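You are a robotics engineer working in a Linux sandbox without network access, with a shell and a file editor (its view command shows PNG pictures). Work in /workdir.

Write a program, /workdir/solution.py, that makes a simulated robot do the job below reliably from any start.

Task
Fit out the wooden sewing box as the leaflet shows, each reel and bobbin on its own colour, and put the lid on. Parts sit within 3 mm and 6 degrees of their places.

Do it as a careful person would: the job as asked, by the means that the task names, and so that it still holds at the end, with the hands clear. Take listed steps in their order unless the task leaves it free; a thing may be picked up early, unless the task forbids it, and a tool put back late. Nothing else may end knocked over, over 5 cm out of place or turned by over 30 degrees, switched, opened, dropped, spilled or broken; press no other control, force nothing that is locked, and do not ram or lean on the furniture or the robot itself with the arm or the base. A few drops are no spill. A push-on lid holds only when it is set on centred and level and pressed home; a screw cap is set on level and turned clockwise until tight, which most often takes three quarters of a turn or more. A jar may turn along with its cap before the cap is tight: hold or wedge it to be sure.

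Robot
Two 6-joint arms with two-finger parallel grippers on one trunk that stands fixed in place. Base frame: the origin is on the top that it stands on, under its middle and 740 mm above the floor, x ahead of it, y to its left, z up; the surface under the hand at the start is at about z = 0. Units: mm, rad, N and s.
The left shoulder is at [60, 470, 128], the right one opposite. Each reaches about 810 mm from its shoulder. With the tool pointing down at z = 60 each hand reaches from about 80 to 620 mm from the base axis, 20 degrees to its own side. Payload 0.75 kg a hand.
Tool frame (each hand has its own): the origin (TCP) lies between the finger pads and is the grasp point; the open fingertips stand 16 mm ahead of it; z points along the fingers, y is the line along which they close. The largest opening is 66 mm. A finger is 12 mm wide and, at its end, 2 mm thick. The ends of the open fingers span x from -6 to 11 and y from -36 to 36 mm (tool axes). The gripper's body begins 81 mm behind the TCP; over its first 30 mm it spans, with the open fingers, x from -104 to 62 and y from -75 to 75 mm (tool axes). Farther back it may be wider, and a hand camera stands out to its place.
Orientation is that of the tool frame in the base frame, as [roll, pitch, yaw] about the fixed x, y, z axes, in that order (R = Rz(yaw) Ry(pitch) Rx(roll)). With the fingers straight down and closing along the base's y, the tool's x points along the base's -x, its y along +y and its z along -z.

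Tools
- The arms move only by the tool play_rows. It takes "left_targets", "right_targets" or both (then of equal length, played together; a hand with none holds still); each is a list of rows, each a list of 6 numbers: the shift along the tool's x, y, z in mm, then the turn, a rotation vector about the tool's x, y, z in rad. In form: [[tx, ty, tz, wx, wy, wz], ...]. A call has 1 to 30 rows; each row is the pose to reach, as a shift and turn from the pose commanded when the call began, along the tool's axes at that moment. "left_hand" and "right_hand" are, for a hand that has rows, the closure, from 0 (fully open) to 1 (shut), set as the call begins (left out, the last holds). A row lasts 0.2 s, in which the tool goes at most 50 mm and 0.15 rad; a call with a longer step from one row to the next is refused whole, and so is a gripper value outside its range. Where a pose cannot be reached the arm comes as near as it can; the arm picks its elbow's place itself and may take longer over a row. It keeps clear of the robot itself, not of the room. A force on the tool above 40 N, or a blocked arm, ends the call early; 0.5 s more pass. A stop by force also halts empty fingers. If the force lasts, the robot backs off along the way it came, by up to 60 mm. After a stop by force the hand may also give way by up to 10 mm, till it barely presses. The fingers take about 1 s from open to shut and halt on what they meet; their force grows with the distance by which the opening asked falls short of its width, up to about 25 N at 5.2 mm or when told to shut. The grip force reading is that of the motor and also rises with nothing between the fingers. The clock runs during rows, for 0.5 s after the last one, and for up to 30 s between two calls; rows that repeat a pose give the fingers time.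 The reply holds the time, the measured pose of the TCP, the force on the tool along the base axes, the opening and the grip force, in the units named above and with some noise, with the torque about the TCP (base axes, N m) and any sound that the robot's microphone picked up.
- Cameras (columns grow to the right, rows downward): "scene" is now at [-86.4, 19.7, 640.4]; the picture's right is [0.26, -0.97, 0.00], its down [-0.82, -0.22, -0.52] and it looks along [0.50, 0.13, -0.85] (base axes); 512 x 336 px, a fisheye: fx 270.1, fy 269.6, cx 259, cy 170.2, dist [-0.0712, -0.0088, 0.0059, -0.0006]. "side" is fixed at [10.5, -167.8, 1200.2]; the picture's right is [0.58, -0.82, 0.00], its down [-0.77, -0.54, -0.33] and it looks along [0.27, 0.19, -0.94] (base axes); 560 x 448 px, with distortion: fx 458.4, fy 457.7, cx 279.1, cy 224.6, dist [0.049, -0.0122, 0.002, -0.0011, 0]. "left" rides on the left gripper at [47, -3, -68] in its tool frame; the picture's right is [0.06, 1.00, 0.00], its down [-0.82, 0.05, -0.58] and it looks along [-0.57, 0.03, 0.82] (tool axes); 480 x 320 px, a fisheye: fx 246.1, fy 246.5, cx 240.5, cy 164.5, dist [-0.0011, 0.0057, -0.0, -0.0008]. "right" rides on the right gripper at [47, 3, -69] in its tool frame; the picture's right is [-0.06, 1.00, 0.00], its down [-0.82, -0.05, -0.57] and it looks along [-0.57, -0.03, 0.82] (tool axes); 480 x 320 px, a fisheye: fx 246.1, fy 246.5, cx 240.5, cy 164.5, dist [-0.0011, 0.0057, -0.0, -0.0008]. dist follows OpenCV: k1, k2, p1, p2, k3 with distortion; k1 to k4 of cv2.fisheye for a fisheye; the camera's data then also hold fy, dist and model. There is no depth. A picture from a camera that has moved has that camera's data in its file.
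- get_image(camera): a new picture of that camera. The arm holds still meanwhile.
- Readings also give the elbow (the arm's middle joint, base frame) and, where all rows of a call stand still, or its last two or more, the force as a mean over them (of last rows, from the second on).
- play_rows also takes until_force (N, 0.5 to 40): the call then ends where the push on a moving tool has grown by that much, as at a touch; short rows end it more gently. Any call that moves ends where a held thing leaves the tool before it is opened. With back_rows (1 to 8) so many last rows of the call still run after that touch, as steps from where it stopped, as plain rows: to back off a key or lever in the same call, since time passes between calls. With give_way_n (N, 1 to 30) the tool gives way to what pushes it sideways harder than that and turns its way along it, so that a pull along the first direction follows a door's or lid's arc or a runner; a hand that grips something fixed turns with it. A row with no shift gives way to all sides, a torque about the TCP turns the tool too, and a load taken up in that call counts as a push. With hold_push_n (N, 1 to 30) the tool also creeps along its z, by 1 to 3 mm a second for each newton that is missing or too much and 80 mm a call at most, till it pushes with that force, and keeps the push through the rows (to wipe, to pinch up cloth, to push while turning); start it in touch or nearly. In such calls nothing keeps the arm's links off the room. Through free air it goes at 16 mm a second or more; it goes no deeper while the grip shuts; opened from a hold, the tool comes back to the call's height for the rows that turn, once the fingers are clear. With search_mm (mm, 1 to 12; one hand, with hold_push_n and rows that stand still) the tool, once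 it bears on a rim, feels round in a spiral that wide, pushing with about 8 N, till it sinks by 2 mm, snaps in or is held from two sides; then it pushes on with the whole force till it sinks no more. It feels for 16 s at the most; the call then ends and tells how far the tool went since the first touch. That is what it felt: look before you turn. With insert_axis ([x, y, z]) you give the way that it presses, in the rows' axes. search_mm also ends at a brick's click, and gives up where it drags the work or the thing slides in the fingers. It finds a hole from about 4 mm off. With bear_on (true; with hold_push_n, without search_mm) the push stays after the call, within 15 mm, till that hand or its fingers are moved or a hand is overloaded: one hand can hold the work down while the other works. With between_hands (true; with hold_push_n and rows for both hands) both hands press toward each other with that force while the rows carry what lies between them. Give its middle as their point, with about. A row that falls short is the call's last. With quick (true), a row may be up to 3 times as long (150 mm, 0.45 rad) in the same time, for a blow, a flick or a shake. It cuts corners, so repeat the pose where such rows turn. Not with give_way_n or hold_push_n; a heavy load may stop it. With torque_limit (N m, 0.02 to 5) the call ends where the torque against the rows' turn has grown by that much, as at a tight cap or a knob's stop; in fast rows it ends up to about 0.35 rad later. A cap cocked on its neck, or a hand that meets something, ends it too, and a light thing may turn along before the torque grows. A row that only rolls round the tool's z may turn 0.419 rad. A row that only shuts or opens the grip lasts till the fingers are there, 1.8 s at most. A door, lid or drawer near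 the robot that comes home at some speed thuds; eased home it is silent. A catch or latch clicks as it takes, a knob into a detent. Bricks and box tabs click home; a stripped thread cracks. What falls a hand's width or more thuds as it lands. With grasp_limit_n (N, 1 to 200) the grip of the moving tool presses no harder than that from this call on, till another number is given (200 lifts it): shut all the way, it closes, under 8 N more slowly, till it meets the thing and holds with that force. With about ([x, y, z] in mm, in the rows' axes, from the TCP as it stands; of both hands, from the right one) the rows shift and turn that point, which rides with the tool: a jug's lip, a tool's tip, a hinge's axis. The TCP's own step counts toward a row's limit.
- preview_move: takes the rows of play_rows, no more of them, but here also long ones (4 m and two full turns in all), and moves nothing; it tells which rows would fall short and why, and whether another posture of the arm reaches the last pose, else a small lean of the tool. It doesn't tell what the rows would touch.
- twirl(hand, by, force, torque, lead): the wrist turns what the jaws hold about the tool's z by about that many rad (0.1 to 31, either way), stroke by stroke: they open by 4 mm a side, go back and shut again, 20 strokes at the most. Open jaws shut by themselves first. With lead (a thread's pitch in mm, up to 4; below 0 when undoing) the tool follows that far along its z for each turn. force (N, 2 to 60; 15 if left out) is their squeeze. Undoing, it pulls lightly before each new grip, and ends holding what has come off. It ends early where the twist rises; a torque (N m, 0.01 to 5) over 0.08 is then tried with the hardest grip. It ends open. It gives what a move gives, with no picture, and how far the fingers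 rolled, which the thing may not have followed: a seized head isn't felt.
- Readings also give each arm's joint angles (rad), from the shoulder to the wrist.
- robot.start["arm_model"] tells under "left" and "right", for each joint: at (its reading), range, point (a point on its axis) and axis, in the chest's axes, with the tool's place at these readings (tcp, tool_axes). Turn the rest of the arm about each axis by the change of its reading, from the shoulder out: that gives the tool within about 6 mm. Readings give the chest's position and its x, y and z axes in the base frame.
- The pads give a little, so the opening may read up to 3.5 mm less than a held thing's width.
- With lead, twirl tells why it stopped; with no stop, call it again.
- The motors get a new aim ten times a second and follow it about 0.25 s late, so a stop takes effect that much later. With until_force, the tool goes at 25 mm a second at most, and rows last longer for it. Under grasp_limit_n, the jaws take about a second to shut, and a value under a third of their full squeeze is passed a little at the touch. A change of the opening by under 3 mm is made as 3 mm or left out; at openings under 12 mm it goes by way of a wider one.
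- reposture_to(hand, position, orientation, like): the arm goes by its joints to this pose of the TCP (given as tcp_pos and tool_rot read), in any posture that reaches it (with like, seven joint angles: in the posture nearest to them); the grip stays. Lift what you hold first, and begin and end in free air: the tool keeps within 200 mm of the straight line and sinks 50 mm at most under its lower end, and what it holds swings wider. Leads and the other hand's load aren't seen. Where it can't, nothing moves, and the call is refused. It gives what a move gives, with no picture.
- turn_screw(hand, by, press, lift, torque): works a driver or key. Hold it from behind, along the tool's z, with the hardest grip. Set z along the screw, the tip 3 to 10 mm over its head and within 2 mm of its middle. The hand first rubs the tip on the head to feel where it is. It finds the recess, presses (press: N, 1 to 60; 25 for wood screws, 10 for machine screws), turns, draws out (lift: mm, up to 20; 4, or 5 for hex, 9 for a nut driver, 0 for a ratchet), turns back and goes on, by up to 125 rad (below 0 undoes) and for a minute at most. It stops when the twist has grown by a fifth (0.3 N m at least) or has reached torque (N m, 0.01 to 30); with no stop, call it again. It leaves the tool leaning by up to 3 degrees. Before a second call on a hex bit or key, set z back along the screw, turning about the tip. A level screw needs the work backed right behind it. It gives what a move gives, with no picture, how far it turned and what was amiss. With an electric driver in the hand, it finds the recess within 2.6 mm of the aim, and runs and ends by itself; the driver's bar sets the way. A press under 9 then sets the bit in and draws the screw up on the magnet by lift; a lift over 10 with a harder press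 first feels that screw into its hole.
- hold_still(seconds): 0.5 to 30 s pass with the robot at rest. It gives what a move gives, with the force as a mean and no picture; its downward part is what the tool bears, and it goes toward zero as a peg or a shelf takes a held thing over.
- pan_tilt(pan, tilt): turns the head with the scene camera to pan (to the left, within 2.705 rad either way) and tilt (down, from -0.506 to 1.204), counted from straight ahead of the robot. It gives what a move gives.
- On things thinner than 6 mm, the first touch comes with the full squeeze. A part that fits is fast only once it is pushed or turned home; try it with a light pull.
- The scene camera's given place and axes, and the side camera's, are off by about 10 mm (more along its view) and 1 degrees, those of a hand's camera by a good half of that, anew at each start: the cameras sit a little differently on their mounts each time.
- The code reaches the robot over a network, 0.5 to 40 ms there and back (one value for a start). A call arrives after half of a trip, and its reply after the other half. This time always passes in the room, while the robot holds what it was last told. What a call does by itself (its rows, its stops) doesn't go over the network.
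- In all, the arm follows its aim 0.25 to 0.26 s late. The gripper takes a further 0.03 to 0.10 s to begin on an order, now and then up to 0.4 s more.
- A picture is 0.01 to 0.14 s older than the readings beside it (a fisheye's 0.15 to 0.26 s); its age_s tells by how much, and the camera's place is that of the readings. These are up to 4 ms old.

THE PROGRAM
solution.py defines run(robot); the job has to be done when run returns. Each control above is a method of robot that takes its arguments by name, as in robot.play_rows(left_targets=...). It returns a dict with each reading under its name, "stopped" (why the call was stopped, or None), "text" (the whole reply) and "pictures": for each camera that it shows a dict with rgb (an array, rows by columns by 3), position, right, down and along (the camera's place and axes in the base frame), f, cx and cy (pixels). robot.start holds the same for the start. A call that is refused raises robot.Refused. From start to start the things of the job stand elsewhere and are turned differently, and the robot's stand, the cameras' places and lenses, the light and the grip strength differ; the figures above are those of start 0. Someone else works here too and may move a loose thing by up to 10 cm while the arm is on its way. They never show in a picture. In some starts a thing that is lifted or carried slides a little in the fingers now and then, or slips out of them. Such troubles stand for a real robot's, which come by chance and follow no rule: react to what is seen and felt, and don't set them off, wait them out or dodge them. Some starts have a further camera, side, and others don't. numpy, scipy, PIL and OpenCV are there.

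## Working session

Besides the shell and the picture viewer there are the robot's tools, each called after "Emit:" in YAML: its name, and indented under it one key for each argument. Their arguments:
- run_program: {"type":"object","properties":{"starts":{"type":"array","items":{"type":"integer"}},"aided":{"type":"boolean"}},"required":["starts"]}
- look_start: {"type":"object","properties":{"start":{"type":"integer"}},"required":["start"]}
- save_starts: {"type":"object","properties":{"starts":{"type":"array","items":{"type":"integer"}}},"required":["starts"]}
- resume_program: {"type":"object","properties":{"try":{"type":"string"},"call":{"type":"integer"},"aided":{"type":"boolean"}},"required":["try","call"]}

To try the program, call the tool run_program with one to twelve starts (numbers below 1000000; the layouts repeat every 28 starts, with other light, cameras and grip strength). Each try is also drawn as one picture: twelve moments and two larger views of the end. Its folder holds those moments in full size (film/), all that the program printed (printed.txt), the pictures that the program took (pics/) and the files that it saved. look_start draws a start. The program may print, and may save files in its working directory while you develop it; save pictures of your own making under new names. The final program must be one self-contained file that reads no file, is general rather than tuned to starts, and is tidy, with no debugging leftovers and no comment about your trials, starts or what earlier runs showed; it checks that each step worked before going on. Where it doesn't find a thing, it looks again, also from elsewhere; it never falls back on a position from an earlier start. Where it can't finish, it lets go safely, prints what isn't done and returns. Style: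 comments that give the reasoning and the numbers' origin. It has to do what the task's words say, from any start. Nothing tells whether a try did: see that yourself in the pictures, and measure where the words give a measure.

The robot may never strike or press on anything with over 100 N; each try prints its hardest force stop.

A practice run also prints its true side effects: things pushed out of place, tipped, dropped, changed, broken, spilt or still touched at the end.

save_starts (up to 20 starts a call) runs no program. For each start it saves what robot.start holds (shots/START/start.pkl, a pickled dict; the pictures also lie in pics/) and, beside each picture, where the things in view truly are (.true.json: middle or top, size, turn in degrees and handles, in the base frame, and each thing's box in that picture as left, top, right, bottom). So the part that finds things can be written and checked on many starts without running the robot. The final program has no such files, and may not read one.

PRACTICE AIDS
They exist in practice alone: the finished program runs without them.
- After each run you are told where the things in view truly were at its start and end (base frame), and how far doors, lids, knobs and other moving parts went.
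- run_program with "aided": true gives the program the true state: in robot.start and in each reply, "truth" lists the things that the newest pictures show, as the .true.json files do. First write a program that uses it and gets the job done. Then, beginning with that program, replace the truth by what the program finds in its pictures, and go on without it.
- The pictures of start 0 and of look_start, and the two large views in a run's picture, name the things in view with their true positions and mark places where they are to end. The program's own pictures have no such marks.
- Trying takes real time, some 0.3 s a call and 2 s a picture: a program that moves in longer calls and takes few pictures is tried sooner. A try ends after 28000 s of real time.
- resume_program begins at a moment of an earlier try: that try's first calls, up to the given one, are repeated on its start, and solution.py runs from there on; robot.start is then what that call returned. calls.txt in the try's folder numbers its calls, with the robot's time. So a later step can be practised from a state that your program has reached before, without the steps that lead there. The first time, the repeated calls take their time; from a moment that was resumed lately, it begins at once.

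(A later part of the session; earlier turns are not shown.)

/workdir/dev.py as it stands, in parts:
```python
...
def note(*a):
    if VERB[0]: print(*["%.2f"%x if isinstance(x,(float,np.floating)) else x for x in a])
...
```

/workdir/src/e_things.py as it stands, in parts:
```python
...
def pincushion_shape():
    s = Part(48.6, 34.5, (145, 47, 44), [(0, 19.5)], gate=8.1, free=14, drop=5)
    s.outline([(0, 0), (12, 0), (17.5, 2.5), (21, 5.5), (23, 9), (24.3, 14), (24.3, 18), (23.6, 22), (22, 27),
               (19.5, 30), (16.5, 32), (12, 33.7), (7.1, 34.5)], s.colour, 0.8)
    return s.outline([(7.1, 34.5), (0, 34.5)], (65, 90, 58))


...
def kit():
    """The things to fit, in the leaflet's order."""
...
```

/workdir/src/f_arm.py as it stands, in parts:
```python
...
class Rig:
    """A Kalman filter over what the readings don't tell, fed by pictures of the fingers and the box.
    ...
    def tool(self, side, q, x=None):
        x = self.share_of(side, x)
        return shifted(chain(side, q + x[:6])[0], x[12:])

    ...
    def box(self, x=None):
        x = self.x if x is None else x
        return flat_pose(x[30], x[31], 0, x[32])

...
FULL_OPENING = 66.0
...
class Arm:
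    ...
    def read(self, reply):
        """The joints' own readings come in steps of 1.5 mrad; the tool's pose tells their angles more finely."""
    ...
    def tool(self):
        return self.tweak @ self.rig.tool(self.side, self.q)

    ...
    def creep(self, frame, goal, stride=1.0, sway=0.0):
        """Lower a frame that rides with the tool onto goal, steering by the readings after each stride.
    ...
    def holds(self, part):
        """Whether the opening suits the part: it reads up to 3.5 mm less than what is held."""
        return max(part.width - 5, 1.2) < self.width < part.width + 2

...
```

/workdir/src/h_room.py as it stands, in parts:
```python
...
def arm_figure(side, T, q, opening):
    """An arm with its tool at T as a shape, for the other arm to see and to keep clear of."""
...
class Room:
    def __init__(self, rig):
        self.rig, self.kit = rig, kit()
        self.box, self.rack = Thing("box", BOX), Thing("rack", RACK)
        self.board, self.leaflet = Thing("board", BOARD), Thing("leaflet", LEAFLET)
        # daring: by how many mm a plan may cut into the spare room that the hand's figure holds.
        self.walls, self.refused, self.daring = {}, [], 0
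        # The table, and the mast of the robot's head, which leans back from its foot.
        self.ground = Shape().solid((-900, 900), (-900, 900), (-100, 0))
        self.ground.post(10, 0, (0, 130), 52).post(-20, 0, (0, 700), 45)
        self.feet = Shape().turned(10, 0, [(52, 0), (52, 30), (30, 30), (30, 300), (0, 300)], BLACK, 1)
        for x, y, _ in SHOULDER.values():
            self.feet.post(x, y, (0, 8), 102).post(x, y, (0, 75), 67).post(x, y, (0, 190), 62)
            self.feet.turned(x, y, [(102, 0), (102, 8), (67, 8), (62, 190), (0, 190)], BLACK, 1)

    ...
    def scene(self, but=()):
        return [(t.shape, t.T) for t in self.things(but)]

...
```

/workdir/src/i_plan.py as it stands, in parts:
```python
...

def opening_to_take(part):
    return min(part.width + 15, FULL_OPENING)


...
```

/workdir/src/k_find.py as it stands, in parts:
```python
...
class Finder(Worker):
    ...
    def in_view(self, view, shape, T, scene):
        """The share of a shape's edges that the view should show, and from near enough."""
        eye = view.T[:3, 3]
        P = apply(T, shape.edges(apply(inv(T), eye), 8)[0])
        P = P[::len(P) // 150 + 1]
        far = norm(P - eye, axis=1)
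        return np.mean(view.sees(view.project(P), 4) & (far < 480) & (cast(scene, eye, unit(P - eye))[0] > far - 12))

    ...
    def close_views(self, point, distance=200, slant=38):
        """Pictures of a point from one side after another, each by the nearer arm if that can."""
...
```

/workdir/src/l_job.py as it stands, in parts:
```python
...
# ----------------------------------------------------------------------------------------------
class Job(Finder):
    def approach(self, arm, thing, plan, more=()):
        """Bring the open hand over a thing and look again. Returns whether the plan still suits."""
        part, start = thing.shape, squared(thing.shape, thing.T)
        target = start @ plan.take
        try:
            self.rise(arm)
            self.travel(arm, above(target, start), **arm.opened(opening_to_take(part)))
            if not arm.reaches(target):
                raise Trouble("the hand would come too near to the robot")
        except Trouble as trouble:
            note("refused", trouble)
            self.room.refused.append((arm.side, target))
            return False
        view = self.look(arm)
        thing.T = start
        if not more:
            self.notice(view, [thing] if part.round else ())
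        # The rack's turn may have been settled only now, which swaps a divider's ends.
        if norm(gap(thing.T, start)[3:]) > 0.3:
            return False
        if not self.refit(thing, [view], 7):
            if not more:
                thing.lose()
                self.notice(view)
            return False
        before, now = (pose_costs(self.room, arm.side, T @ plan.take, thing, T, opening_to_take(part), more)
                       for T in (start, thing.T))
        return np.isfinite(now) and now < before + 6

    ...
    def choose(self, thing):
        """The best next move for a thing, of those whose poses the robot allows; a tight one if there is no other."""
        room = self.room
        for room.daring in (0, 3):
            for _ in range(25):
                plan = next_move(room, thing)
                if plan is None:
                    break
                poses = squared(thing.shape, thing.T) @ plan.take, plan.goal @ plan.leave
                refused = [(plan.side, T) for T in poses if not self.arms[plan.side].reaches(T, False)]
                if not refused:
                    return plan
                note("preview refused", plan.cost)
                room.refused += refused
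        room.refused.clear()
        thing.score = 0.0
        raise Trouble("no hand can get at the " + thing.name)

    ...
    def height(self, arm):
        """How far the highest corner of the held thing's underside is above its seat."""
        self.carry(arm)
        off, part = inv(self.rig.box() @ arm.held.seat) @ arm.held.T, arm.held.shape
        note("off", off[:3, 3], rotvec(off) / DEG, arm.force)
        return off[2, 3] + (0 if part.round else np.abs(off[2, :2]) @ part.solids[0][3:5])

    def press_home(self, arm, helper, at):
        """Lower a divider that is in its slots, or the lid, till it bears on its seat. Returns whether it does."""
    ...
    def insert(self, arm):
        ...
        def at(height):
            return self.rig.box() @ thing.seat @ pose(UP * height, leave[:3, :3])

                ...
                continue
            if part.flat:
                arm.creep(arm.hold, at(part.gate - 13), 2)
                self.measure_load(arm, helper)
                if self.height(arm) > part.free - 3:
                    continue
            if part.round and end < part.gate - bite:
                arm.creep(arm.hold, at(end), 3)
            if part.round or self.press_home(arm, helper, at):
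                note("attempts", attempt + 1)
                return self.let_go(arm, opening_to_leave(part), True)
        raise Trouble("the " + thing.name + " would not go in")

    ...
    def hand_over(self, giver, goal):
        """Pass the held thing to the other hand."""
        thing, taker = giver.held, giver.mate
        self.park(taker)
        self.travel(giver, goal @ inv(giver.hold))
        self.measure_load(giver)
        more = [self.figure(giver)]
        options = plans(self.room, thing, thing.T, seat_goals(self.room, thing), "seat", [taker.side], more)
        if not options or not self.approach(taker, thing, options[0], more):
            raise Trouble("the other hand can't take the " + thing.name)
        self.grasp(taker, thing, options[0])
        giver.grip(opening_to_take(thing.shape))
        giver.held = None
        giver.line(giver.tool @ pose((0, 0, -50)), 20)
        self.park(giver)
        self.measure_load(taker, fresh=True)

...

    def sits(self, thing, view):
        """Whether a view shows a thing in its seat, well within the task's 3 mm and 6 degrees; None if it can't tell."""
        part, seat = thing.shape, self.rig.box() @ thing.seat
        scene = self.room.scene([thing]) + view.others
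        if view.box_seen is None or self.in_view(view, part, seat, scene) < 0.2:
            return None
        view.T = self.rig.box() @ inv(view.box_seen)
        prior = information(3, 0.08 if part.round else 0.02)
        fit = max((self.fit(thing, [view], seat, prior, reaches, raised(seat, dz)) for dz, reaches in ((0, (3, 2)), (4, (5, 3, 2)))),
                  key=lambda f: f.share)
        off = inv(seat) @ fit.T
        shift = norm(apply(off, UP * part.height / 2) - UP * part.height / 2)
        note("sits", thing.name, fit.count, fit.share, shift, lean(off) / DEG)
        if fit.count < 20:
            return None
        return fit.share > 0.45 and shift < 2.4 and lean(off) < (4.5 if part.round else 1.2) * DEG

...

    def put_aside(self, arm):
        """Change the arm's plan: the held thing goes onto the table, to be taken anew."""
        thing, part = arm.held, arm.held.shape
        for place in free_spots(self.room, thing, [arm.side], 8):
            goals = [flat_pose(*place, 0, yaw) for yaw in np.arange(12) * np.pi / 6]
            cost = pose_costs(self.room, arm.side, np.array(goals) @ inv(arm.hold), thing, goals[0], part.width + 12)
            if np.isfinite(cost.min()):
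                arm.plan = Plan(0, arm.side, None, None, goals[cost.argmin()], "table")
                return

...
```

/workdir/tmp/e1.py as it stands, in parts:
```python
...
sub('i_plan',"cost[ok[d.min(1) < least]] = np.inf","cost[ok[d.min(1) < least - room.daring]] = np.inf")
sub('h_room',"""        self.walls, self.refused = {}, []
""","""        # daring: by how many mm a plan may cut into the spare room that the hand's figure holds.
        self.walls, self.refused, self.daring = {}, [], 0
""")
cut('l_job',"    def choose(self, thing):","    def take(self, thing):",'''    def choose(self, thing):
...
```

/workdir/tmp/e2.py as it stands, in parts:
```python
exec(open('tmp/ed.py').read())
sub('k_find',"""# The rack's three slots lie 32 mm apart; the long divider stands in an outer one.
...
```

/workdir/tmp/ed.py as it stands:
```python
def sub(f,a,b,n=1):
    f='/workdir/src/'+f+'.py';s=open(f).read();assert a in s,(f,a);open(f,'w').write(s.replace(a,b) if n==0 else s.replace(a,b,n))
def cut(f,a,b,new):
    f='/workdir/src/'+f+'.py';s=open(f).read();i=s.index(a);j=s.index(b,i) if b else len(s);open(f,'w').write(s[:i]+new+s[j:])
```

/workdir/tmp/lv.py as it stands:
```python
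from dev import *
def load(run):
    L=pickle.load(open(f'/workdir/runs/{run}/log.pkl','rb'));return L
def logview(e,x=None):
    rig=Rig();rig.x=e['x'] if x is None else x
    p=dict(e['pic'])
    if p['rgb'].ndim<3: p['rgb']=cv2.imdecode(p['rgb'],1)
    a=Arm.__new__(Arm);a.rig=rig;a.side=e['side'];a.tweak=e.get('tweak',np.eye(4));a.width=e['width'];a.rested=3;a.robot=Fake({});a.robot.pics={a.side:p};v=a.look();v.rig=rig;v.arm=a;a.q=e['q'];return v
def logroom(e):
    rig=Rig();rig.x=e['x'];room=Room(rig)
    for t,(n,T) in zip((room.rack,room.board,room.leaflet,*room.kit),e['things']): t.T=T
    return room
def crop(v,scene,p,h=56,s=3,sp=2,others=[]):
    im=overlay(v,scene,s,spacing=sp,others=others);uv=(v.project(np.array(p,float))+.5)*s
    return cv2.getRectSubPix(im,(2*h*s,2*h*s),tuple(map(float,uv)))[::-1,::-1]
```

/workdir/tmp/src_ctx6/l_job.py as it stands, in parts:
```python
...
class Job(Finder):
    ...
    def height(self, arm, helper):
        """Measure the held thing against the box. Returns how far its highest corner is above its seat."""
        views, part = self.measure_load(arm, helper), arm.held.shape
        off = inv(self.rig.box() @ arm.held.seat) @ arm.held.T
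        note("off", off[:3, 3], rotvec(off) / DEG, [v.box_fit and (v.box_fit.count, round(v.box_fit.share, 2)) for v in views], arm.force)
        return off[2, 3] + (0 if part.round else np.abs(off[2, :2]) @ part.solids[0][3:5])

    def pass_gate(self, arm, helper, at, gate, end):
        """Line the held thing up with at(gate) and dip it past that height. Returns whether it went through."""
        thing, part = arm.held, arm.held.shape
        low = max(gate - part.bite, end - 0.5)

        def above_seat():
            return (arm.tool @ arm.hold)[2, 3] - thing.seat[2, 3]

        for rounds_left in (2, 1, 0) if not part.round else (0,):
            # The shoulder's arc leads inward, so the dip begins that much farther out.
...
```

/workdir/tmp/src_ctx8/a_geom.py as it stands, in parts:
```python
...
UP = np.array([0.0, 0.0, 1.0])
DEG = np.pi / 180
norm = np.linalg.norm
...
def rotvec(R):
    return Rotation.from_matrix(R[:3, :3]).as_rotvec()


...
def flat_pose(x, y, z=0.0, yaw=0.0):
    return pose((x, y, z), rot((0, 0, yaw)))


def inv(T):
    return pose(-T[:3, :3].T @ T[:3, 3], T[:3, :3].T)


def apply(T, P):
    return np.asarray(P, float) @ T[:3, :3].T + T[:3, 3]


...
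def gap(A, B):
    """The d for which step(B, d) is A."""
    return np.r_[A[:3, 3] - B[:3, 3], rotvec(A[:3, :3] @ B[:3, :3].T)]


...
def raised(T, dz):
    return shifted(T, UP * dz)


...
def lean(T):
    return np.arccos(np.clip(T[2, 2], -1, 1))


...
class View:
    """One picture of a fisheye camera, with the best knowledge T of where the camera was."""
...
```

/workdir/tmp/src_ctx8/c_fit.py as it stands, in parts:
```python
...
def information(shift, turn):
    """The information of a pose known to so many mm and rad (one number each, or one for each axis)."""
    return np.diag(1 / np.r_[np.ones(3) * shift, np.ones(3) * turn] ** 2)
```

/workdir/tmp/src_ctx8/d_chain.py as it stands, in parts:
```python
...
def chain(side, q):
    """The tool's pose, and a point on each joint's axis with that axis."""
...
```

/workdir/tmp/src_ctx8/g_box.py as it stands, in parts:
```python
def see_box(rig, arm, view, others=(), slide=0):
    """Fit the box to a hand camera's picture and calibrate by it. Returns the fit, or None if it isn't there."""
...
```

```bash
cd /workdir; cat > tmp/s1.py <<'EOF'
# replay the seat check: release view, then the following views of the box; also with a falsified seat
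exec(open('tmp/lv.py').read())
def prep(e,nx):
    v=logview(dict(e,tweak=np.eye(4)),nx['x']);room=logroom(nx)
    for t,s in zip(room.kit,nx['seated']): t.seated=s
    v.others=[arm_figure('left' if e['side']=='right' else 'right',v.rig.tool('left' if e['side']=='right' else 'right',e['other'][0]),*e['other'])]
    f=see_box(v.rig,v.arm,v,room.scene([room.box])+v.others)
    return v,room
cases=[]
for run in sorted(glob.glob('runs/029_*'))[int(sys.argv[1])::2]:
    if run.endswith('61'): continue
    L=load(run[5:])['log'];P={}
    def get(i):
        if i not in P: P[i]=prep(L[i],L[i])
        return P[i]
    rev=[i for i,e in enumerate(L) if e['tag']=='review']
    for k in range(16):
        i0=next(i for i,e in enumerate(L) if e['seated'][k])
        idx=[i0]+[i for i in range(i0+1,min(i0+7,len(L))) if L[i]['tag']==L[i0]['tag'] and not L[i]['held'] and k>2][:3]
        idx+=[i for i in rev if i>idx[-1]][:3]
        vs=[]
        for i in idx[:4]:
            v,room=get(i)
            if v.box_seen is None: continue
            w=copy.copy(v);w.T=inv(v.box_seen);w.arm=w.rig=None;w.others=[];vs.append((w.__dict__,L[i]['seated']))
        cases.append((run[-2:],k,vs))
pickle.dump(cases,open('tmp/sits%s.pkl'%sys.argv[1],'wb'))
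EOF
./py tmp/s1.py 0 & ./py tmp/s1.py 1; wait; ls -la tmp/sits*
cat > tmp/s2.py <<'EOF'
from dev import *
cases=pickle.load(open('tmp/sits%s.pkl'%sys.argv[1],'rb'))
W=Finder.__new__(Finder);W.rig=Rig();W.room=room=Room(W.rig)
for run,k,vs in cases:
    th=room.kit[k];part=th.shape;views=[];out=[]
    for d,seated in vs:
        v=View.__new__(View);v.__dict__.update(d)
        for t,s in zip(room.kit,seated): t.seated=s;t.T=None
        if W.in_view(v,part,th.seat,room.scene([th]))<0.2: continue
        views.append(v);seat=th.seat
        prior = information(3, 0.08 if part.round else 0.02)
        fit = max((W.fit(th, views, seat, prior, reaches, raised(seat, dz)) for dz, reaches in ((0, (3, 2)), (4, (5, 3, 2)))),key=lambda f: f.share)
        tight=W.fit(th,views,seat,information(.3,.005),(3,2))
        off=inv(seat)@fit.T;shift=norm(apply(off, UP * part.height / 2) - UP * part.height / 2)
        ok=fit.share>.45 and shift<2.4 and lean(off)<(4.5 if part.round else 1.2)*DEG
        out.append('%s%d %.2f/%.2f %.1f %.1f'%('+' if ok else '-',fit.count,fit.share,tight.share,shift,lean(off)/DEG))
    if not out or any(o[0]=='-' for o in out): print(run,th.name,' | '.join(out))
EOF
./py tmp/s2.py 0 > tmp/a.txt & ./py tmp/s2.py 1; wait; cat tmp/a.txt
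```

```text
-rw-r--r-- 1 agent agent 370958776 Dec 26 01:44 tmp/sits0.pkl
-rw-r--r-- 1 agent agent 446717329 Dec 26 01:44 tmp/sits1.pkl
60 short divider -54 0.37/0.37 0.3 0.0 | +162 0.53/0.53 0.2 0.3 | +291 0.55/0.52 0.5 1.2 | +413 0.58/0.56 0.6 0.9
60 yellow bobbin -64 0.25/0.23 1.3 0.9 | -133 0.23/0.14 2.1 4.5 | -207 0.33/0.27 1.0 3.6 | -273 0.38/0.32 1.2 3.5
60 blue bobbin -76 0.58/0.54 2.9 2.0 | +141 0.69/0.61 0.4 2.1 | +214 0.75/0.70 0.4 2.3 | +290 0.79/0.75 0.3 1.9
60 red bobbin -61 0.44/0.39 1.1 1.1 | +135 0.53/0.45 0.5 3.1 | +197 0.61/0.49 0.6 2.5 | +251 0.64/0.54 0.7 2.4
60 needle case -104 0.57/0.46 1.5 4.8 | -168 0.60/0.49 1.9 5.9 | -220 0.65/0.66 1.9 5.3 | +284 0.60/0.57 1.1 3.6
60 thimble -92 0.90/0.57 7.2 0.5 | +182 0.77/0.70 1.2 1.2 | +271 0.81/0.76 1.1 0.9 | +360 0.81/0.77 1.2 1.6
60 pincushion -187 0.70/0.39 2.6 2.7 | +381 0.69/0.54 2.0 4.4 | -593 0.71/0.61 2.6 2.5 | -754 0.65/0.59 3.5 1.7
62 short divider -125 0.38/0.34 0.9 0.3 | +129 0.71/0.70 1.5 0.1 | +212 0.73/0.73 1.5 0.1 | +285 0.76/0.76 1.6 0.3
62 short divider +43 0.63/0.60 1.8 0.2 | -152 0.59/0.51 6.2 0.3 | -293 0.60/0.59 5.0 0.9 | -374 0.60/0.61 3.9 0.5
62 needle case -122 0.61/0.53 2.5 9.4 | +178 0.62/0.62 0.6 0.9 | +253 0.66/0.64 0.8 0.7 | +295 0.71/0.66 0.5 1.6
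62 thimble -88 0.83/0.70 2.9 1.0 | +188 0.85/0.83 1.9 1.4 | +277 0.88/0.79 1.8 1.2 | +370 0.90/0.82 1.7 1.0
71 long divider -121 0.62/0.40 5.1 0.9 | -311 0.63/0.52 1.7 1.7 | +422 0.65/0.61 1.0 0.5 | -488 0.71/0.60 1.4 1.7
71 yellow bobbin +75 0.49/0.46 0.9 3.3 | +120 0.51/0.38 1.3 3.4 | +171 0.49/0.39 1.4 1.7 | -236 0.41/0.36 1.4 1.4
71 green bobbin -78 0.58/0.52 2.6 2.3 | +137 0.66/0.60 0.7 2.4 | +212 0.72/0.65 0.7 1.2 | +266 0.71/0.65 0.7 1.3
71 tape measure -181 0.70/0.66 2.5 0.4 | +375 0.71/0.71 1.2 1.3 | +528 0.70/0.69 1.2 1.0 | +710 0.73/0.72 1.1 0.9
71 needle case -113 0.53/0.56 3.3 1.8 | +161 0.66/0.58 1.7 0.7 | +233 0.67/0.64 1.6 0.6 | +273 0.66/0.65 1.6 0.4
71 thimble -91 0.90/0.59 10.2 0.2 | -179 0.83/0.66 2.4 2.2 | +274 0.71/0.67 1.1 1.2 | +342 0.70/0.69 1.1 1.5
71 pincushion -194 0.56/0.27 3.7 5.6 | -392 0.59/0.35 4.1 3.4 | -618 0.61/0.32 3.9 4.6 | -802 0.65/0.39 4.0 4.2
74 yellow bobbin -62 0.24/0.14 1.6 3.6 | -138 0.43/0.35 1.0 1.2 | -191 0.45/0.38 0.8 1.3 | -269 0.43/0.44 1.0 2.7
74 blue bobbin -73 0.67/0.63 2.8 3.0 | +166 0.75/0.76 0.7 0.6 | +214 0.75/0.74 0.6 0.3 | +300 0.78/0.76 0.7 0.9
74 red bobbin -68 0.38/0.37 1.2 3.2 | +153 0.52/0.50 0.5 3.2 | +230 0.57/0.54 0.5 3.0 | +317 0.57/0.53 0.5 3.1
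74 needle case -110 0.52/0.48 3.2 5.7 | +177 0.74/0.68 0.8 2.6 | +199 0.71/0.65 0.6 1.8 | +267 0.73/0.69 0.6 1.2
74 thimble -82 0.91/0.90 2.9 1.8 | +171 0.85/0.84 1.1 2.0 | +271 0.87/0.86 1.4 0.8 | +356 0.86/0.84 1.4 0.9
74 pincushion +194 0.52/0.46 2.1 1.9 | +410 0.64/0.57 2.2 2.8 | -608 0.69/0.60 2.6 2.4 | -792 0.73/0.63 2.7 3.2
76 short divider -129 0.33/0.32 1.0 0.2 | +230 0.52/0.54 0.4 0.0 | +290 0.68/0.65 0.5 0.3 | +389 0.70/0.66 0.4 0.2
76 needle case -67 0.64/0.48 4.1 1.5 | +151 0.59/0.51 2.0 1.9 | +217 0.64/0.61 1.6 1.7 | +247 0.67/0.61 1.6 1.5
76 thimble -87 0.89/0.61 4.5 0.5 | +180 0.78/0.66 1.4 1.5 | +270 0.82/0.67 1.4 1.2 | +359 0.82/0.71 1.4 1.3
79 short divider -66 0.55/0.48 1.3 2.3 | +175 0.61/0.61 0.2 0.3 | +291 0.64/0.63 0.4 0.1 | +399 0.65/0.65 0.4 0.1
79 tape measure -183 0.61/0.63 2.5 1.3 | +362 0.72/0.73 0.8 0.2 | +507 0.76/0.76 0.8 0.4 | +701 0.76/0.77 0.8 0.5
79 pincushion +201 0.59/0.52 1.3 3.6 | -382 0.63/0.55 2.5 0.5 | +592 0.65/0.58 2.3 2.5 | +734 0.62/0.56 1.8 2.0
59 long divider -141 0.60/0.55 0.6 1.5 | -272 0.68/0.67 1.1 1.5 | +425 0.70/0.70 0.5 0.1 | +575 0.67/0.69 1.4 0.3
59 yellow bobbin -52 0.29/0.18 2.1 3.1 | -146 0.44/0.30 1.0 3.6 | -225 0.39/0.27 1.0 3.9 | -289 0.44/0.33 1.0 4.2
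59 needle case -116 0.62/0.47 2.9 5.8 | +193 0.71/0.64 0.4 2.1 | +239 0.72/0.65 0.4 2.5 | +304 0.71/0.66 0.6 2.1
59 thimble -89 0.96/0.72 4.4 1.4 | +186 0.92/0.78 1.2 2.0 | +273 0.91/0.87 1.4 0.9 | +370 0.86/0.86 1.4 0.8
66 long divider -333 0.38/0.39 0.3 0.1 | +330 0.57/0.57 0.7 0.3 | +455 0.52/0.53 0.6 0.3 | +493 0.62/0.57 0.5 0.2
66 short divider +39 0.77/0.77 0.8 0.1 | -157 0.65/0.62 1.1 2.4 | +255 0.70/0.70 0.4 0.4 | -438 0.71/0.65 1.0 2.6
66 yellow bobbin -80 0.40/0.27 2.6 1.7 | -150 0.41/0.31 1.1 2.2 | -160 0.39/0.34 1.1 2.1 | -227 0.43/0.36 1.1 1.8
66 needle case -83 0.57/0.64 2.5 3.2 | +151 0.77/0.76 0.9 1.6 | +221 0.76/0.74 1.0 2.0 | +303 0.66/0.65 0.9 1.6
66 thimble -91 0.89/0.78 2.5 2.8 | +181 0.84/0.80 0.7 2.8 | +271 0.76/0.76 1.5 2.2 | +363 0.79/0.77 1.5 1.1
66 pincushion -190 0.77/0.38 4.6 3.7 | +394 0.66/0.65 1.0 2.6 | +457 0.63/0.62 0.9 2.6 | +657 0.70/0.69 1.1 3.8
73 long divider -80 0.75/0.60 1.3 1.9 | +182 0.70/0.65 1.5 0.1 | +313 0.68/0.64 1.7 0.1 | +442 0.67/0.65 1.4 0.1
73 yellow bobbin +67 0.54/0.55 0.5 1.2 | +102 0.46/0.33 1.7 2.6 | -139 0.45/0.36 1.2 1.8 | -219 0.43/0.35 0.6 1.7
73 needle case -91 0.66/0.65 2.8 1.6 | +161 0.70/0.76 1.3 0.8 | +235 0.76/0.81 0.9 1.1 | +310 0.72/0.79 0.9 0.9
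73 thimble -90 0.82/0.81 5.5 1.3 | +187 0.88/0.84 1.4 1.3 | +281 0.85/0.82 1.5 1.3 | +374 0.85/0.82 1.5 1.3
75 long divider -302 0.32/0.31 0.6 0.0 | +299 0.64/0.62 1.8 0.3 | +438 0.77/0.71 0.4 0.3 | +496 0.79/0.75 0.6 0.2
75 short divider -141 0.19/0.19 0.5 0.1 | -185 0.61/0.36 0.5 1.8 | -290 0.53/0.39 1.3 2.7 | -366 0.55/0.41 0.3 1.2
75 yellow bobbin +53 0.51/0.42 0.6 2.4 | -119 0.59/0.47 1.3 5.2 | +199 0.52/0.47 1.2 4.2 | +270 0.50/0.37 1.4 4.5
75 green bobbin -72 0.67/0.65 3.0 4.3 | +134 0.76/0.73 0.5 2.4 | +205 0.83/0.79 0.6 2.4 | +244 0.80/0.77 0.5 2.5
75 red bobbin -62 0.35/0.43 0.4 1.1 | +130 0.55/0.41 0.9 2.5 | +201 0.61/0.50 1.0 2.1 | +234 0.63/0.55 1.0 1.7
75 needle case -76 0.92/0.74 5.8 0.4 | +145 0.80/0.77 0.8 0.3 | +201 0.76/0.78 0.4 0.1 | +264 0.74/0.75 0.3 0.2
75 thimble -92 0.85/0.71 5.1 1.5 | +182 0.86/0.83 1.3 1.5 | +272 0.85/0.84 0.9 1.3 | +361 0.84/0.84 0.7 1.3
75 pincushion +200 0.57/0.39 2.1 2.3 | +393 0.69/0.54 2.3 1.5 | -599 0.67/0.60 2.5 1.6 | -777 0.69/0.64 2.9 0.4
78 long divider -61 0.34/0.29 0.6 0.4 | +164 0.69/0.64 0.6 1.0 | +315 0.67/0.60 0.8 0.5 | +415 0.70/0.64 1.1 0.4
78 short divider -84 0.68/0.58 1.0 1.3 | +151 0.74/0.60 0.7 0.2 | -273 0.68/0.57 1.1 3.3 | +332 0.74/0.60 0.8 0.2
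78 short divider -68 0.43/0.43 0.1 0.3 | -209 0.44/0.41 1.5 0.2 | +199 0.61/0.61 0.7 0.1 | +398 0.48/0.56 0.8 0.3
78 yellow bobbin +65 0.49/0.49 0.9 2.7 | +85 0.65/0.32 2.1 2.0 | +147 0.50/0.32 2.0 2.2 | -226 0.41/0.31 1.9 3.9
78 needle case -116 0.62/0.48 2.5 3.0 | +184 0.67/0.57 0.4 2.0 | +220 0.67/0.60 0.4 1.9 | +281 0.70/0.63 0.4 1.8
78 thimble -89 0.90/0.75 5.6 1.0 | +180 0.74/0.69 0.3 1.9 | +272 0.82/0.74 2.0 1.9 | +366 0.79/0.72 2.0 2.8
```

```bash
cd /workdir; rm tmp/sits*.pkl.bak 2>/dev/null; ls runs/029_start71; cat > tmp/sc.py <<'EOF'
# score aided runs by the last truth that shows each thing
exec(open('tmp/lv.py').read())
K={t.name:t for t in kit()}
for run in sorted(sum((glob.glob('runs/%s*'%a) for a in sys.argv[1:]),[])):
    L=load(run[5:])['log'];last={}
    for e in L:
        tr=e['truth'] or [];b=[t for t in tr if 'box' in t['name']]
        if not b: continue
        B=flat_pose(*b[0]['centre'][:2],0,b[0]['yaw']*DEG)
        for t in tr:
            n=t['name'].replace(' cotton','').replace(' plastic','').replace('round ','').replace('silver ','')
            if n in K and K[n].shape.round: last[n]=(apply(inv(B@K[n].seat),np.array(t['centre'],float))-UP*K[n].shape.height/2,t.get('tilt',0))
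    notes=open(run+'/notes.txt').read().split('\n');rel={}
    for i,l in enumerate(notes):
        if ' == ' in l: cur=l.split('== ')[1].split(' ')[0]
        if 'attempts' in l: rel[cur]=[x for x in notes[:i] if ' off ' in x][-1].split(' off ')[1].rsplit('[',1)[0]
    print(run[5:],' '.join('%s %s %s'%(n,d.round(1),t) for n,(d,t) in last.items() if norm(d)>2.2 and norm(d)<30 or t>3 and norm(d)<30 or n=='pincushion'),'| released',rel.get('pincushion'))
print([t for t in L[-1]['truth']][:2])
EOF
./py tmp/sc.py 027 029
```

```text
calls.txt
film
film.png
log.pkl
notes.txt
pics
printed.txt
solution.py
027_start29 pincushion [-0.5 -1.1  0.4] 0 | released [-0.5  0.1  5.1] [ 0.1 -0.1  0.2] 
027_start30 pincushion [-0.2  0.9  0.4] 0 | released [0.4 1.1 3.8] [ 0.  -0.  -0.1] 
027_start34 pincushion [0.7 1.5 0.4] 0 | released [0.8 0.3 5. ] [ 0.1 -0.2  0. ] 
027_start38 pincushion [ 252.8 -234.7   -9.6] 0 | released None
027_start39 yellow reel [ 0.2 -0.4 -0.3] 180 pincushion [-0.4 -0.4  0.4] 0 | released [1.  0.1 6.6] [-0.1 -0.1 -0.1] 
027_start41 pincushion [-0.3 -1.9  0.4] 0 | released [-0.6 -1.7  9.1] [-0.4  0.  -0.2] 
027_start42 pincushion [-1.3 -2.   0.4] 0 | released [-0.6  0.1  8.7] [ 0.   0.2 -0. ] 
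027_start44 pincushion [ 0.  -2.   0.4] 0 | released [ 0.5 -0.6  4.7] [-0.2  0.   0.2] 
027_start46 pincushion [-139.  -171.    -9.6] 0 | released None
027_start49 pincushion [-0.4 -1.3  0.4] 0 | released [ 0.1 -0.6  5.1] [ 0.   0.1 -0. ] 
027_start50 pincushion [-108.8  536.9   -9.6] 0 | released None
027_start52 green reel [-0.2 -0.2 -0.3] 180 pincushion [-0.8 -0.5  0.4] 0 | released [1.  0.3 4.5] [ 0.1 -0.2 -0.1] 
029_start59 pincushion [ 1.6 -0.5  0.4] 0 | released [ 0.7 -0.5  4.8] [-0.  -0.1 -0.1] 
029_start60 pincushion [-0.7  2.1  0.4] 0 | released [-0.6  1.1  4.7] [ 0.1 -0.2  0.1] 
029_start61 pincushion [-278.6  283.4   -9.6] 0 | released None
029_start62 pincushion [-0.3  0.5  0.4] 0 | released [2.  1.3 6.2] [ 0.2 -0.4  0.1] 
029_start66 green reel [-0.2 -0.  -0.3] 180 pincushion [-0.9  0.9  0.4] 0 | released [0.1 0.3 5.1] [ 0.1  0.1 -0.1] 
029_start71 red reel [-1.  -1.  -0.3] 180 blue reel [-1.   1.  -0.3] 180 pincushion [4.  1.  1.4] 7 | released [3.3 1.9 5.6] [ 0.2 -0.4  0. ] 
029_start73 pincushion [-1.  -1.6  0.4] 0 | released [0.9 0.2 5.7] [-0.1  0.  -0. ] 
029_start74 pincushion [ 0.  -2.   0.4] 0 | released [ 0.  -0.   7.8] [ 0.  0. -0.] 
029_start75 yellow reel [-0.1  0.6 -0.3] 180 pincushion [-1.1 -0.5  0.4] 0 | released [-0.2 -0.1  5.8] [-0.   0.   0.1] 
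029_start76 pincushion [-1.2 -0.9  0.4] 0 | released [-0.2 -0.3  5.5] [ 0.  -0.1  0. ] 
029_start78 red reel [-0.4  0.1 -0.3] 180 pincushion [ 0.9 -0.4  0.4] 0 | released [0.1 0.  3.2] [0.3 0.2 0. ] 
029_start79 blue reel [ 1.3 -0.1 -0.3] 180 pincushion [-0.2 -1.5  0.4] 0 | released [-0.4  0.1  5.4] [ 0.2 -0.  -0.1] 
[{'name': 'wooden sewing box', 'centre': [217.0, 46.0, 34.0], 'size': [280.0, 192.0, 68.0], 'yaw': -91.0, 'tilt': 0, 'foot_top_z': [0.0, 68.0]}, {'name': 'long divider', 'centre': [217.0, 46.0, 32.0], 'size': [268.0, 4.0, 44.0], 'yaw': 89.0, 'tilt': 0, 'foot_top_z': [10.0, 54.0]}]
```

```bash
cd /workdir; sed -n '/== pincushion/,/== lid/p' runs/029_start71/notes.txt | grep -v "large\|check" | cut -c1-130 | head -34; for r in runs/027* runs/029*; do awk '/ == /{c=$3} /spin/{s=$0} / off /{p=o;o=$0} /attempts/{ if (c=="tape") print substr(s,10,6), substr(p,8,20), "->", substr(o,8,70)}' $r/notes.txt; done
cat > tmp/s3.py <<'EOF'
from dev import *
W=Finder.__new__(Finder);W.rig=Rig();W.room=room=Room(W.rig)
for f in '01':
  for run,k,vs in pickle.load(open('tmp/sits%s.pkl'%f,'rb')):
    th=room.kit[k];part=th.shape;views=[];out=[]
    if k!=14: continue
    for d,seated in vs:
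        v=View.__new__(View);v.__dict__.update(d)
        for t,s in zip(room.kit,seated): t.seated=s;t.T=None
        views.append(v);seat=th.seat
        fit = W.fit(th, views, seat, information((3,3,1),0.08), (4,3,2))
        off=inv(seat)@fit.T;out.append('%.2f %s %.1f'%(fit.share,(apply(off, UP * part.height / 2) - UP * part.height / 2).round(1),lean(off)/DEG))
    print(run,' | '.join(out))
EOF
./py tmp/s3.py
```

```text
223 == pincushion left seat 24.21 [173.7 555.    1.4] 0.03
224 refit pincushion 192 0.83 [-1.   0.6  0. ]
224 preview refused 24.57
224 preview refused 24.97
224 preview refused 25.71
224 preview refused 26.79
224 == pincushion left table 29.19 [172.7 555.6   1.4] 0.03
225 refit pincushion 181 0.77 [ 0.2  0.1 -1.1]
226 refit pincushion 169 0.62 [-0.2 -0.4  1.8]
226 grasp [-0.1 -1.1  0.7] 46.40
227 load 134 0.61 0.64 [-0.6  0.3 -0.2 -0.5 -0.3 -0.1] w 46.40
227 spin 0.66 [0.7]
228 load 133 0.57 0.61 [-0.1  0.   0.1 -0.1 -0.1 -0. ] w 46.40
229 == pincushion left seat 14.59 [180.2 175.7   0.4] 0.01
230 refit pincushion 192 0.78 [ 0.2 -0.  -1.3]
231 refit pincushion 200 0.68 [-1.2  0.3  3.2]
231 grasp [ 1.1 -0.3 -0.5] 47.20
232 load 150 0.50 0.52 [ 0.5 -0.   0.1  0.1  0.7 -0. ] w 47.20
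232 spin 18.81 [18.8 20.3 28.8 48.6 26.  28.1]
233 load 149 0.52 0.52 [-0.6  0.2 -0.1  0.1  0.1 -0. ] w 47.20
233 arrive [(622, (0.7))]
234 load 151 0.44 0.52 [ 0.3  0.   0.5 -0.   0.1  0. ] w 47.20
234 off [-1.  -1.4 15.3] [ 0.1 -0.2  0. ] [-0.2 -1.3  2.9]
234 off [3.3 1.9 5.6] [ 0.2 -0.4  0. ] [ 1.8 -2.6  3.6]
234 attempts 1
235 sits pincushion 186 0.52 3.75 4.84
236 sits pincushion 210 0.65 3.69 2.01
237 sits pincushion 215 0.72 3.70 5.95
238 sits pincushion 201 0.71 3.79 2.50
239 sits pincushion 201 0.58 2.86 2.46
240 sits pincushion 211 0.75 4.68 9.24
241 sits pincushion 213 0.70 3.10 5.84
243 sits long divider 155 0.74 2.62 1.33
243 sits long divider 160 0.74 1.06 0.41
16.37   [ 0.2 -0.4 16.5] [- ->  [-0.  -0.3  6.8] [-0.2  0.1  0.3] [ 2.9 -2.3  1.5]
14.01   [-0.7 -0.8 15.3] [0 ->  [0.3 0.5 5.1] [ 0.2 -0.1  0.2] [ 0.9 -2.1  1.7]
15.07   [ 0.7 -0.7 14.7] [- ->  [-0.3 -0.4  5.8] [-0.  -0.1  0.1] [-0.8  0.4  1. ]
16.38   [ 0.2 -0.2 15.1] [0 ->  [0.1 0.2 7. ] [-0.  -0.1  0.1] [0.8 0.2 2.4]
inf [3  [-0.3  0.9 16.5] [- ->  [ 0.9 -0.1  9.3] [ 0.  -0.3  0. ] [ 2.3 -3.   2.1]
15.87   [ 0.9 -2.9 16.8] [- ->  [-0.1 -0.1  9. ] [-0.3 -0.2 -0.1] [ 5.8 -9.3  0. ]
13.44   [ 1.2 -0.7 13.5] [  ->  [-0.7 -0.1  1. ] [-0.1  0.6  0.2] [  5.9 -14.3   6.1]
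20.15   [-0.2 -1.4 13.8] [- ->  [0.1 0.6 6.3] [ 0.2 -0.   0.1] [ 1.  -1.7  3.1]
16.13   [-0.4 -1.  13.7] [- ->  [ 0.2 -0.1  5.5] [ 0.  -0.1 -0.1] [1.3 0.4 2.1]
22.02   [-0.2  0.3 15.1] [0 ->  [-0.1  0.6  3.4] [ 0.   0.2 -0.1] [ 2.9 -6.9  6.8]
19.60   [-0.1  0.5 14.9] [0 ->  [ 1.  -0.2  9.6] [-0.1  0.   0. ] [-0.7  1.8  1.7]
16.08   [-0.1  0.1 14.6] [0 ->  [ 1.1 -0.3  2.2] [-0.2  0.   0. ] [  3.5 -10.5   6.3]
16.83   [ 0.1  0.4 15.4] [  ->  [0.3 0.4 5.4] [-0.   0.1  0.2] [ 1.4 -3.1  2.1]
19.98   [ 0.1 -0.3 15.2] [- ->  [-1.2  0.   6.5] [-0.1  0.2  0.2] [0.3 1.6 1.3]
16.67   [-0.3 -0.7 17.4] [0 ->  [-0.1 -0.1  9.9] [-0.   0.2 -0. ] [ 0.2 -1.8  3.1]
21.36   [ 1.3  0.2 17.7] [0 ->  [-0.2 -0.1  9.6] [-0.1 -0.2  0. ] [-1.4 -3.1  2.4]
17.68   [ 0.3  0.6 15.5] [  ->  [-0.2 -0.5  4.8] [ 0.   0.1 -0.1] [ 2.1 -3.1  2.9]
17.06   [ 0.3 -0.7 15.6] [- ->  [-0.7 -0.2  5.8] [-0.1  0.3  0.1] [ 0.5 -1.2  2.2]
inf [   [-0.7  0.2 14.4] [5 ->  [-0.3 -0.9 11.3] [ 4.7  5.  -0.1] [ 2.5 -6.3 -1.1]
22.81   [-0.   0.3 15.2] [- ->  [-0.1  0.1  5.2] [-0.  -0.   0.2] [ 0.8 -1.4  2.5]
59 0.68 [ 2.2 -0.2 -0.7] 2.4 | 0.68 [ 2.1 -0.3 -0.7] 1.0 | 0.73 [ 2.  -0.1 -0.9] 0.9 | 0.75 [ 2.  -0.2 -1. ] 1.4
66 0.51 [-0.2  1.  -0.4] 2.4 | 0.65 [-0.1  1.1 -0.3] 3.3 | 0.63 [-0.1  1.  -0.2] 3.2 | 0.69 [-0.1  1.  -0.3] 3.9
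73 0.53 [-0.4 -0.8  0.7] 1.4 | 0.71 [-0.5 -0.6  0.4] 1.7 | 0.69 [-0.4 -0.8  0.1] 1.9 | 0.70 [-0.5 -0.8 -0.1] 1.9
75 0.59 [-1.6 -0.6 -0.3] 2.3 | 0.68 [-1.9 -0.8 -0.6] 1.5 | 0.66 [-2.1 -0.8 -0.9] 1.9 | 0.69 [-2.4 -0.9 -1.5] 0.4
78 0.61 [ 1.3 -0.6 -0.4] 1.3 | 0.58 [ 1.1 -1.  -1.3] 1.6 | 0.64 [ 1.1 -1.1 -1.6] 1.2 | 0.64 [ 1.1 -1.1 -1.6] 1.2
60 0.50 [ 0.2  1.  -0.2] 4.7 | 0.68 [-0.4  0.5  0.7] 4.6 | 0.70 [-0.6  1.9 -1.1] 2.4 | 0.66 [-0.7  2.5 -2. ] 1.5
62 0.54 [0.3 0.1 0.1] 3.1 | 0.60 [ 0.1 -0.1 -0.4] 3.2 | 0.60 [-0.3 -0.7 -1.2] 2.3 | 0.62 [-0.2 -0.5 -1. ] 2.1
71 0.33 [ 0.1 -0.3  1.3] 6.6 | 0.53 [3.1 2.  0. ] 3.7 | 0.62 [3.2 2.1 0.2] 5.0 | 0.64 [3.3 2.  0. ] 4.1
74 0.52 [-0.5 -1.8 -0.3] 2.2 | 0.64 [-0.1 -1.7 -0.6] 3.1 | 0.68 [-0.5 -2.1 -1.1] 1.8 | 0.73 [-0.4 -2.  -1.4] 3.0
76 0.60 [-0.7 -0.5  0.6] 1.2 | 0.65 [-0.8 -0.3  0.7] 2.8 | 0.62 [-0.9 -0.7 -0.1] 3.1 | 0.67 [-1.  -0.7 -0.2] 4.2
79 0.56 [ 0.1 -1.1  0.5] 3.3 | 0.61 [-0.6 -2.  -1. ] 0.2 | 0.64 [-0.5 -1.9 -0.9] 2.4 | 0.63 [-0.3 -1.7 -0.5] 1.9
```

```bash
cd /workdir; cat > tmp/e3.py <<'EOF'
exec(open('tmp/ed.py').read())
cut('l_job',"    def sits(self, thing, view):","    def put_aside",'''    def sits(self, thing, views):
        """Whether these views together show a thing in its seat: True, False, or None if they leave it open."""
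        part, seat = thing.shape, self.rig.box() @ thing.seat
        prior = information((3, 3, 1.5), 0.08 if part.round else 0.02)
        fit = max((self.fit(thing, views, raised(seat, dz), prior, (4, 3, 2)) for dz in (0, 4, 8)),
                  key=lambda f: f.share - 0.01 * (f.T[2, 3] - seat[2, 3]))
        exact = self.fit(thing, views, seat, information(0.3, 0.005), (3, 2))
        off = inv(seat) @ fit.T
        aside = norm(apply(off, UP * part.height / 2)[:2])
        note("sits", thing.name, len(views), fit.count, fit.share, exact.share, aside, rise_of(part, off), lean(off) / DEG)
        # Just inside the task's 3 mm and 6 degrees. A thing that rests on anything is off by more.
        if fit.count > 20 and fit.share > 0.45 and aside < 2.8 and rise_of(part, off) < 2.5 and lean(off) < 5.5 * DEG:
            return True
        return False if fit.count > 60 and (fit.share > max(0.45, exact.share + 0.12) or exact.share < 0.17) else None

    def inspect(self, thing, first):
        """Make sure that a thing sits, with up to four views if the first don't show it. One that doesn't is loose again."""
        part, views, verdict = thing.shape, [], None
        more = self.close_views(apply(self.rig.box() @ thing.seat, UP * part.height), 200 + part.half_length / 2, 30)
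        for view in itertools.chain(first, more):
            if view.box_seen is not None:
                views.append(view)
            for seen in views:
                seen.T = self.rig.box() @ inv(seen.box_seen)
            scene = self.room.scene([thing])
            views = [v for v in views if self.in_view(v, part, self.rig.box() @ thing.seat, scene + v.others) > 0.2]
            # A wide part has play in its ring, and one view can't tell its height from its place.
            if len(views) > (part.width > 40):
                verdict = self.sits(thing, views)
            if verdict or len(views) > 3:
                break
        if verdict is False:
            thing.seated, thing.T, thing.score = False, self.rig.box() @ thing.seat, 0.0

''')
sub('l_job','''        off, part = inv(self.rig.box() @ arm.held.seat) @ arm.held.T, arm.held.shape
        note("off", off[:3, 3], rotvec(off) / DEG, arm.force)
        return off[2, 3] + (0 if part.round else np.abs(off[2, :2]) @ part.solids[0][3:5])
''','''        off = inv(self.rig.box() @ arm.held.seat) @ arm.held.T
        note("off", off[:3, 3], rotvec(off) / DEG, arm.force)
        return rise_of(arm.held.shape, off)

    def centre(self, arm, goal):
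        """Steer the held thing, at the height that it has, to within 0.8 mm of a goal. Returns the miss."""
        for strides in range(9):
            miss = gap(goal, arm.tool @ arm.hold)
            if norm(miss[:2]) < 0.8 or strides == 8:
                note("centre", strides, miss[:3])
                return norm(miss[:2])
            arm.creep(arm.hold, raised(goal, -miss[2]))
''')
sub('l_job','''        """How far the highest corner of the held thing's underside is above its seat."""
''','''        """How far the held thing is above its seat."""
''')
sub('l_job',"class Job(Finder):",'''def rise_of(part, T):
    """The height of a part's underside at T; of a divider or the lid, that of its highest corner."""
    return T[2, 3] + (0 if part.round else np.abs(T[2, :2]) @ part.solids[0][3:5])


class Job(Finder):''')
sub('l_job','''            if part.round or self.press_home(''','''            # Nothing guides a wide part as it falls the last few mm: off centre it lands on its ring.
            if part.width > 40 and self.centre(arm, at(end)) > 1.4 + 0.3 * attempt:
                continue
            if part.round or self.press_home(''')
# a narrower opening in tight places
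sub('i_plan','''def opening_to_take(part):
    return min(part.width + 15, FULL_OPENING)''','''def opening_to_take(room, part):
    return min(part.width + room.gap, FULL_OPENING)''')
sub('i_plan',"opening_to_take(part), more)","opening_to_take(room, part), more)")
sub('l_job',"opening_to_take(part)","opening_to_take(self.room, part)",0)
sub('l_job',"opening_to_take(thing.shape)","opening_to_take(self.room, thing.shape)")
sub('l_job',"for room.daring in (0, 3):","for room.gap, room.daring in ((15, 0), (7, 0), (7, 3)):")
sub('h_room','''        # daring: by how many mm a plan may cut into the spare room that the hand's figure holds.
        self.walls, self.refused, self.daring = {}, [], 0
''','''        self.walls, self.refused = {}, []
        # By how many mm the fingers open wider than a part, and a plan may cut into the hand's spare room.
        self.gap, self.daring = 15, 0
''')
sub('e_things',"(145, 47, 44), [(0, 19.5)]","(145, 47, 44), [(0, 19.5), (0, 24)]")
EOF
python tmp/e3.py
cat > tmp/s2.py <<'EOF'
from dev import *
import collections
cases=pickle.load(open('tmp/sits%s.pkl'%sys.argv[1],'rb'))
W=Job.__new__(Job);W.rig=Rig();W.room=room=Room(W.rig);W.close_views=lambda *a:iter(())
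C=collections.defaultdict(lambda:collections.Counter());LAST=[]
import dev
dev.note=lambda *a:LAST.append(a)
empty={run:vs for run,k,vs in cases if k==2}
for run,k,vs in cases:
  th=room.kit[k];part=th.shape;seat0=th.seat
  for mode in ('true','high','absent'):
    if mode=='absent' and k<3: continue
    src=vs if mode!='absent' else empty[run][1:3]
    views=[]
    for d,seated in src:
        v=View.__new__(View);v.__dict__.update(d);views.append(v)
    for t,s in zip(room.kit,src[-1][1]): t.seated=s;t.T=None
    th.seated=True;th.seat=raised(seat0,-5) if mode=='high' else seat0;LAST.clear()
    W.inspect(th,views);th.seat=seat0
    n=th.name.split()[-1];C[n][mode+('+' if th.seated else '-')]+=1
    if mode=='true': C[n]['views']+=LAST[-1][2] if LAST else 0
    if (mode=='true')!=th.seated and (mode=='true' or k in(0,7,11,14,15)): print(run,mode,*['%.2f'%x if isinstance(x,float) else x for x in (LAST[-1][1:] if LAST else [th.name])])
for n,c in C.items(): print(n,dict(sorted(c.items())))
EOF
./py tmp/s2.py 0 > tmp/a.txt & ./py tmp/s2.py 1; wait; cat tmp/a.txt
```

```text
60 high yellow bobbin 1 27 0.63 0.27 0.79 0.22 0.42
60 absent pincushion 2 373 0.18 0.17 1.28 -2.36 0.80
62 high long divider 1 184 0.60 0.57 0.46 0.76 0.25
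62 high yellow bobbin 1 26 0.88 0.10 1.33 0.26 0.66
71 high yellow bobbin 1 35 0.83 0.66 1.07 0.63 1.30
71 true pincushion 4 806 0.64 0.39 3.88 0.11 4.00
74 high long divider 1 106 0.65 0.65 0.51 0.76 0.21
76 high yellow bobbin 1 44 0.64 0.19 1.49 1.57 0.87
79 high long divider 1 118 0.82 0.79 0.65 0.78 0.23
79 high yellow bobbin 1 30 0.83 0.08 1.65 0.60 2.38
divider {'high+': 13, 'high-': 5, 'true+': 18, 'views': 29}
reel {'absent+': 4, 'absent-': 20, 'high-': 24, 'true+': 24, 'views': 25}
bobbin {'absent+': 17, 'absent-': 7, 'high+': 21, 'high-': 3, 'true+': 24, 'views': 36}
measure {'absent-': 6, 'high-': 6, 'true+': 6, 'views': 12}
case {'absent+': 6, 'high+': 4, 'high-': 2, 'true+': 6, 'views': 10}
thimble {'absent+': 5, 'absent-': 1, 'high+': 4, 'high-': 2, 'true+': 6, 'views': 10}
pincushion {'absent+': 1, 'absent-': 5, 'high-': 6, 'true+': 5, 'true-': 1, 'views': 14}
lid {'absent-': 6, 'high-': 6, 'true+': 6, 'views': 6}
59 high long divider 1 102 0.75 0.73 0.83 0.72 0.15
66 absent yellow bobbin 2 79 0.34 0.19 1.36 -0.14 0.57
66 absent lid 2 607 0.25 0.19 0.57 3.04 1.53
73 high long divider 1 49 0.82 0.85 0.34 1.44 0.43
73 high yellow bobbin 1 29 0.86 0.00 1.55 1.30 3.94
73 absent yellow bobbin 2 87 0.36 0.24 0.86 1.41 1.20
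75 high long divider 1 191 0.60 0.52 0.51 0.79 0.37
75 high yellow bobbin 1 26 0.62 0.27 1.05 0.30 1.02
78 high long divider 4 378 0.72 0.70 0.39 4.38 0.52
78 high yellow bobbin 1 30 0.80 0.28 1.24 1.02 3.01
78 high pincushion 3 383 0.67 0.54 1.62 1.51 1.47
78 absent lid 2 658 0.38 0.17 1.53 7.63 0.10
divider {'high+': 11, 'high-': 4, 'true+': 15, 'views': 24}
reel {'absent+': 4, 'absent-': 16, 'high-': 20, 'true+': 20, 'views': 21}
bobbin {'absent+': 14, 'absent-': 6, 'high+': 15, 'high-': 5, 'true+': 20, 'views': 32}
measure {'absent-': 5, 'high-': 5, 'true+': 5, 'views': 10}
case {'absent+': 4, 'absent-': 1, 'high+': 2, 'high-': 3, 'true+': 5, 'views': 7}
thimble {'absent+': 5, 'high+': 3, 'high-': 2, 'true+': 5, 'views': 9}
pincushion {'absent-': 5, 'high+': 1, 'high-': 4, 'true+': 5, 'views': 10}
lid {'absent+': 2, 'absent-': 3, 'high-': 5, 'true+': 5, 'views': 5}
```

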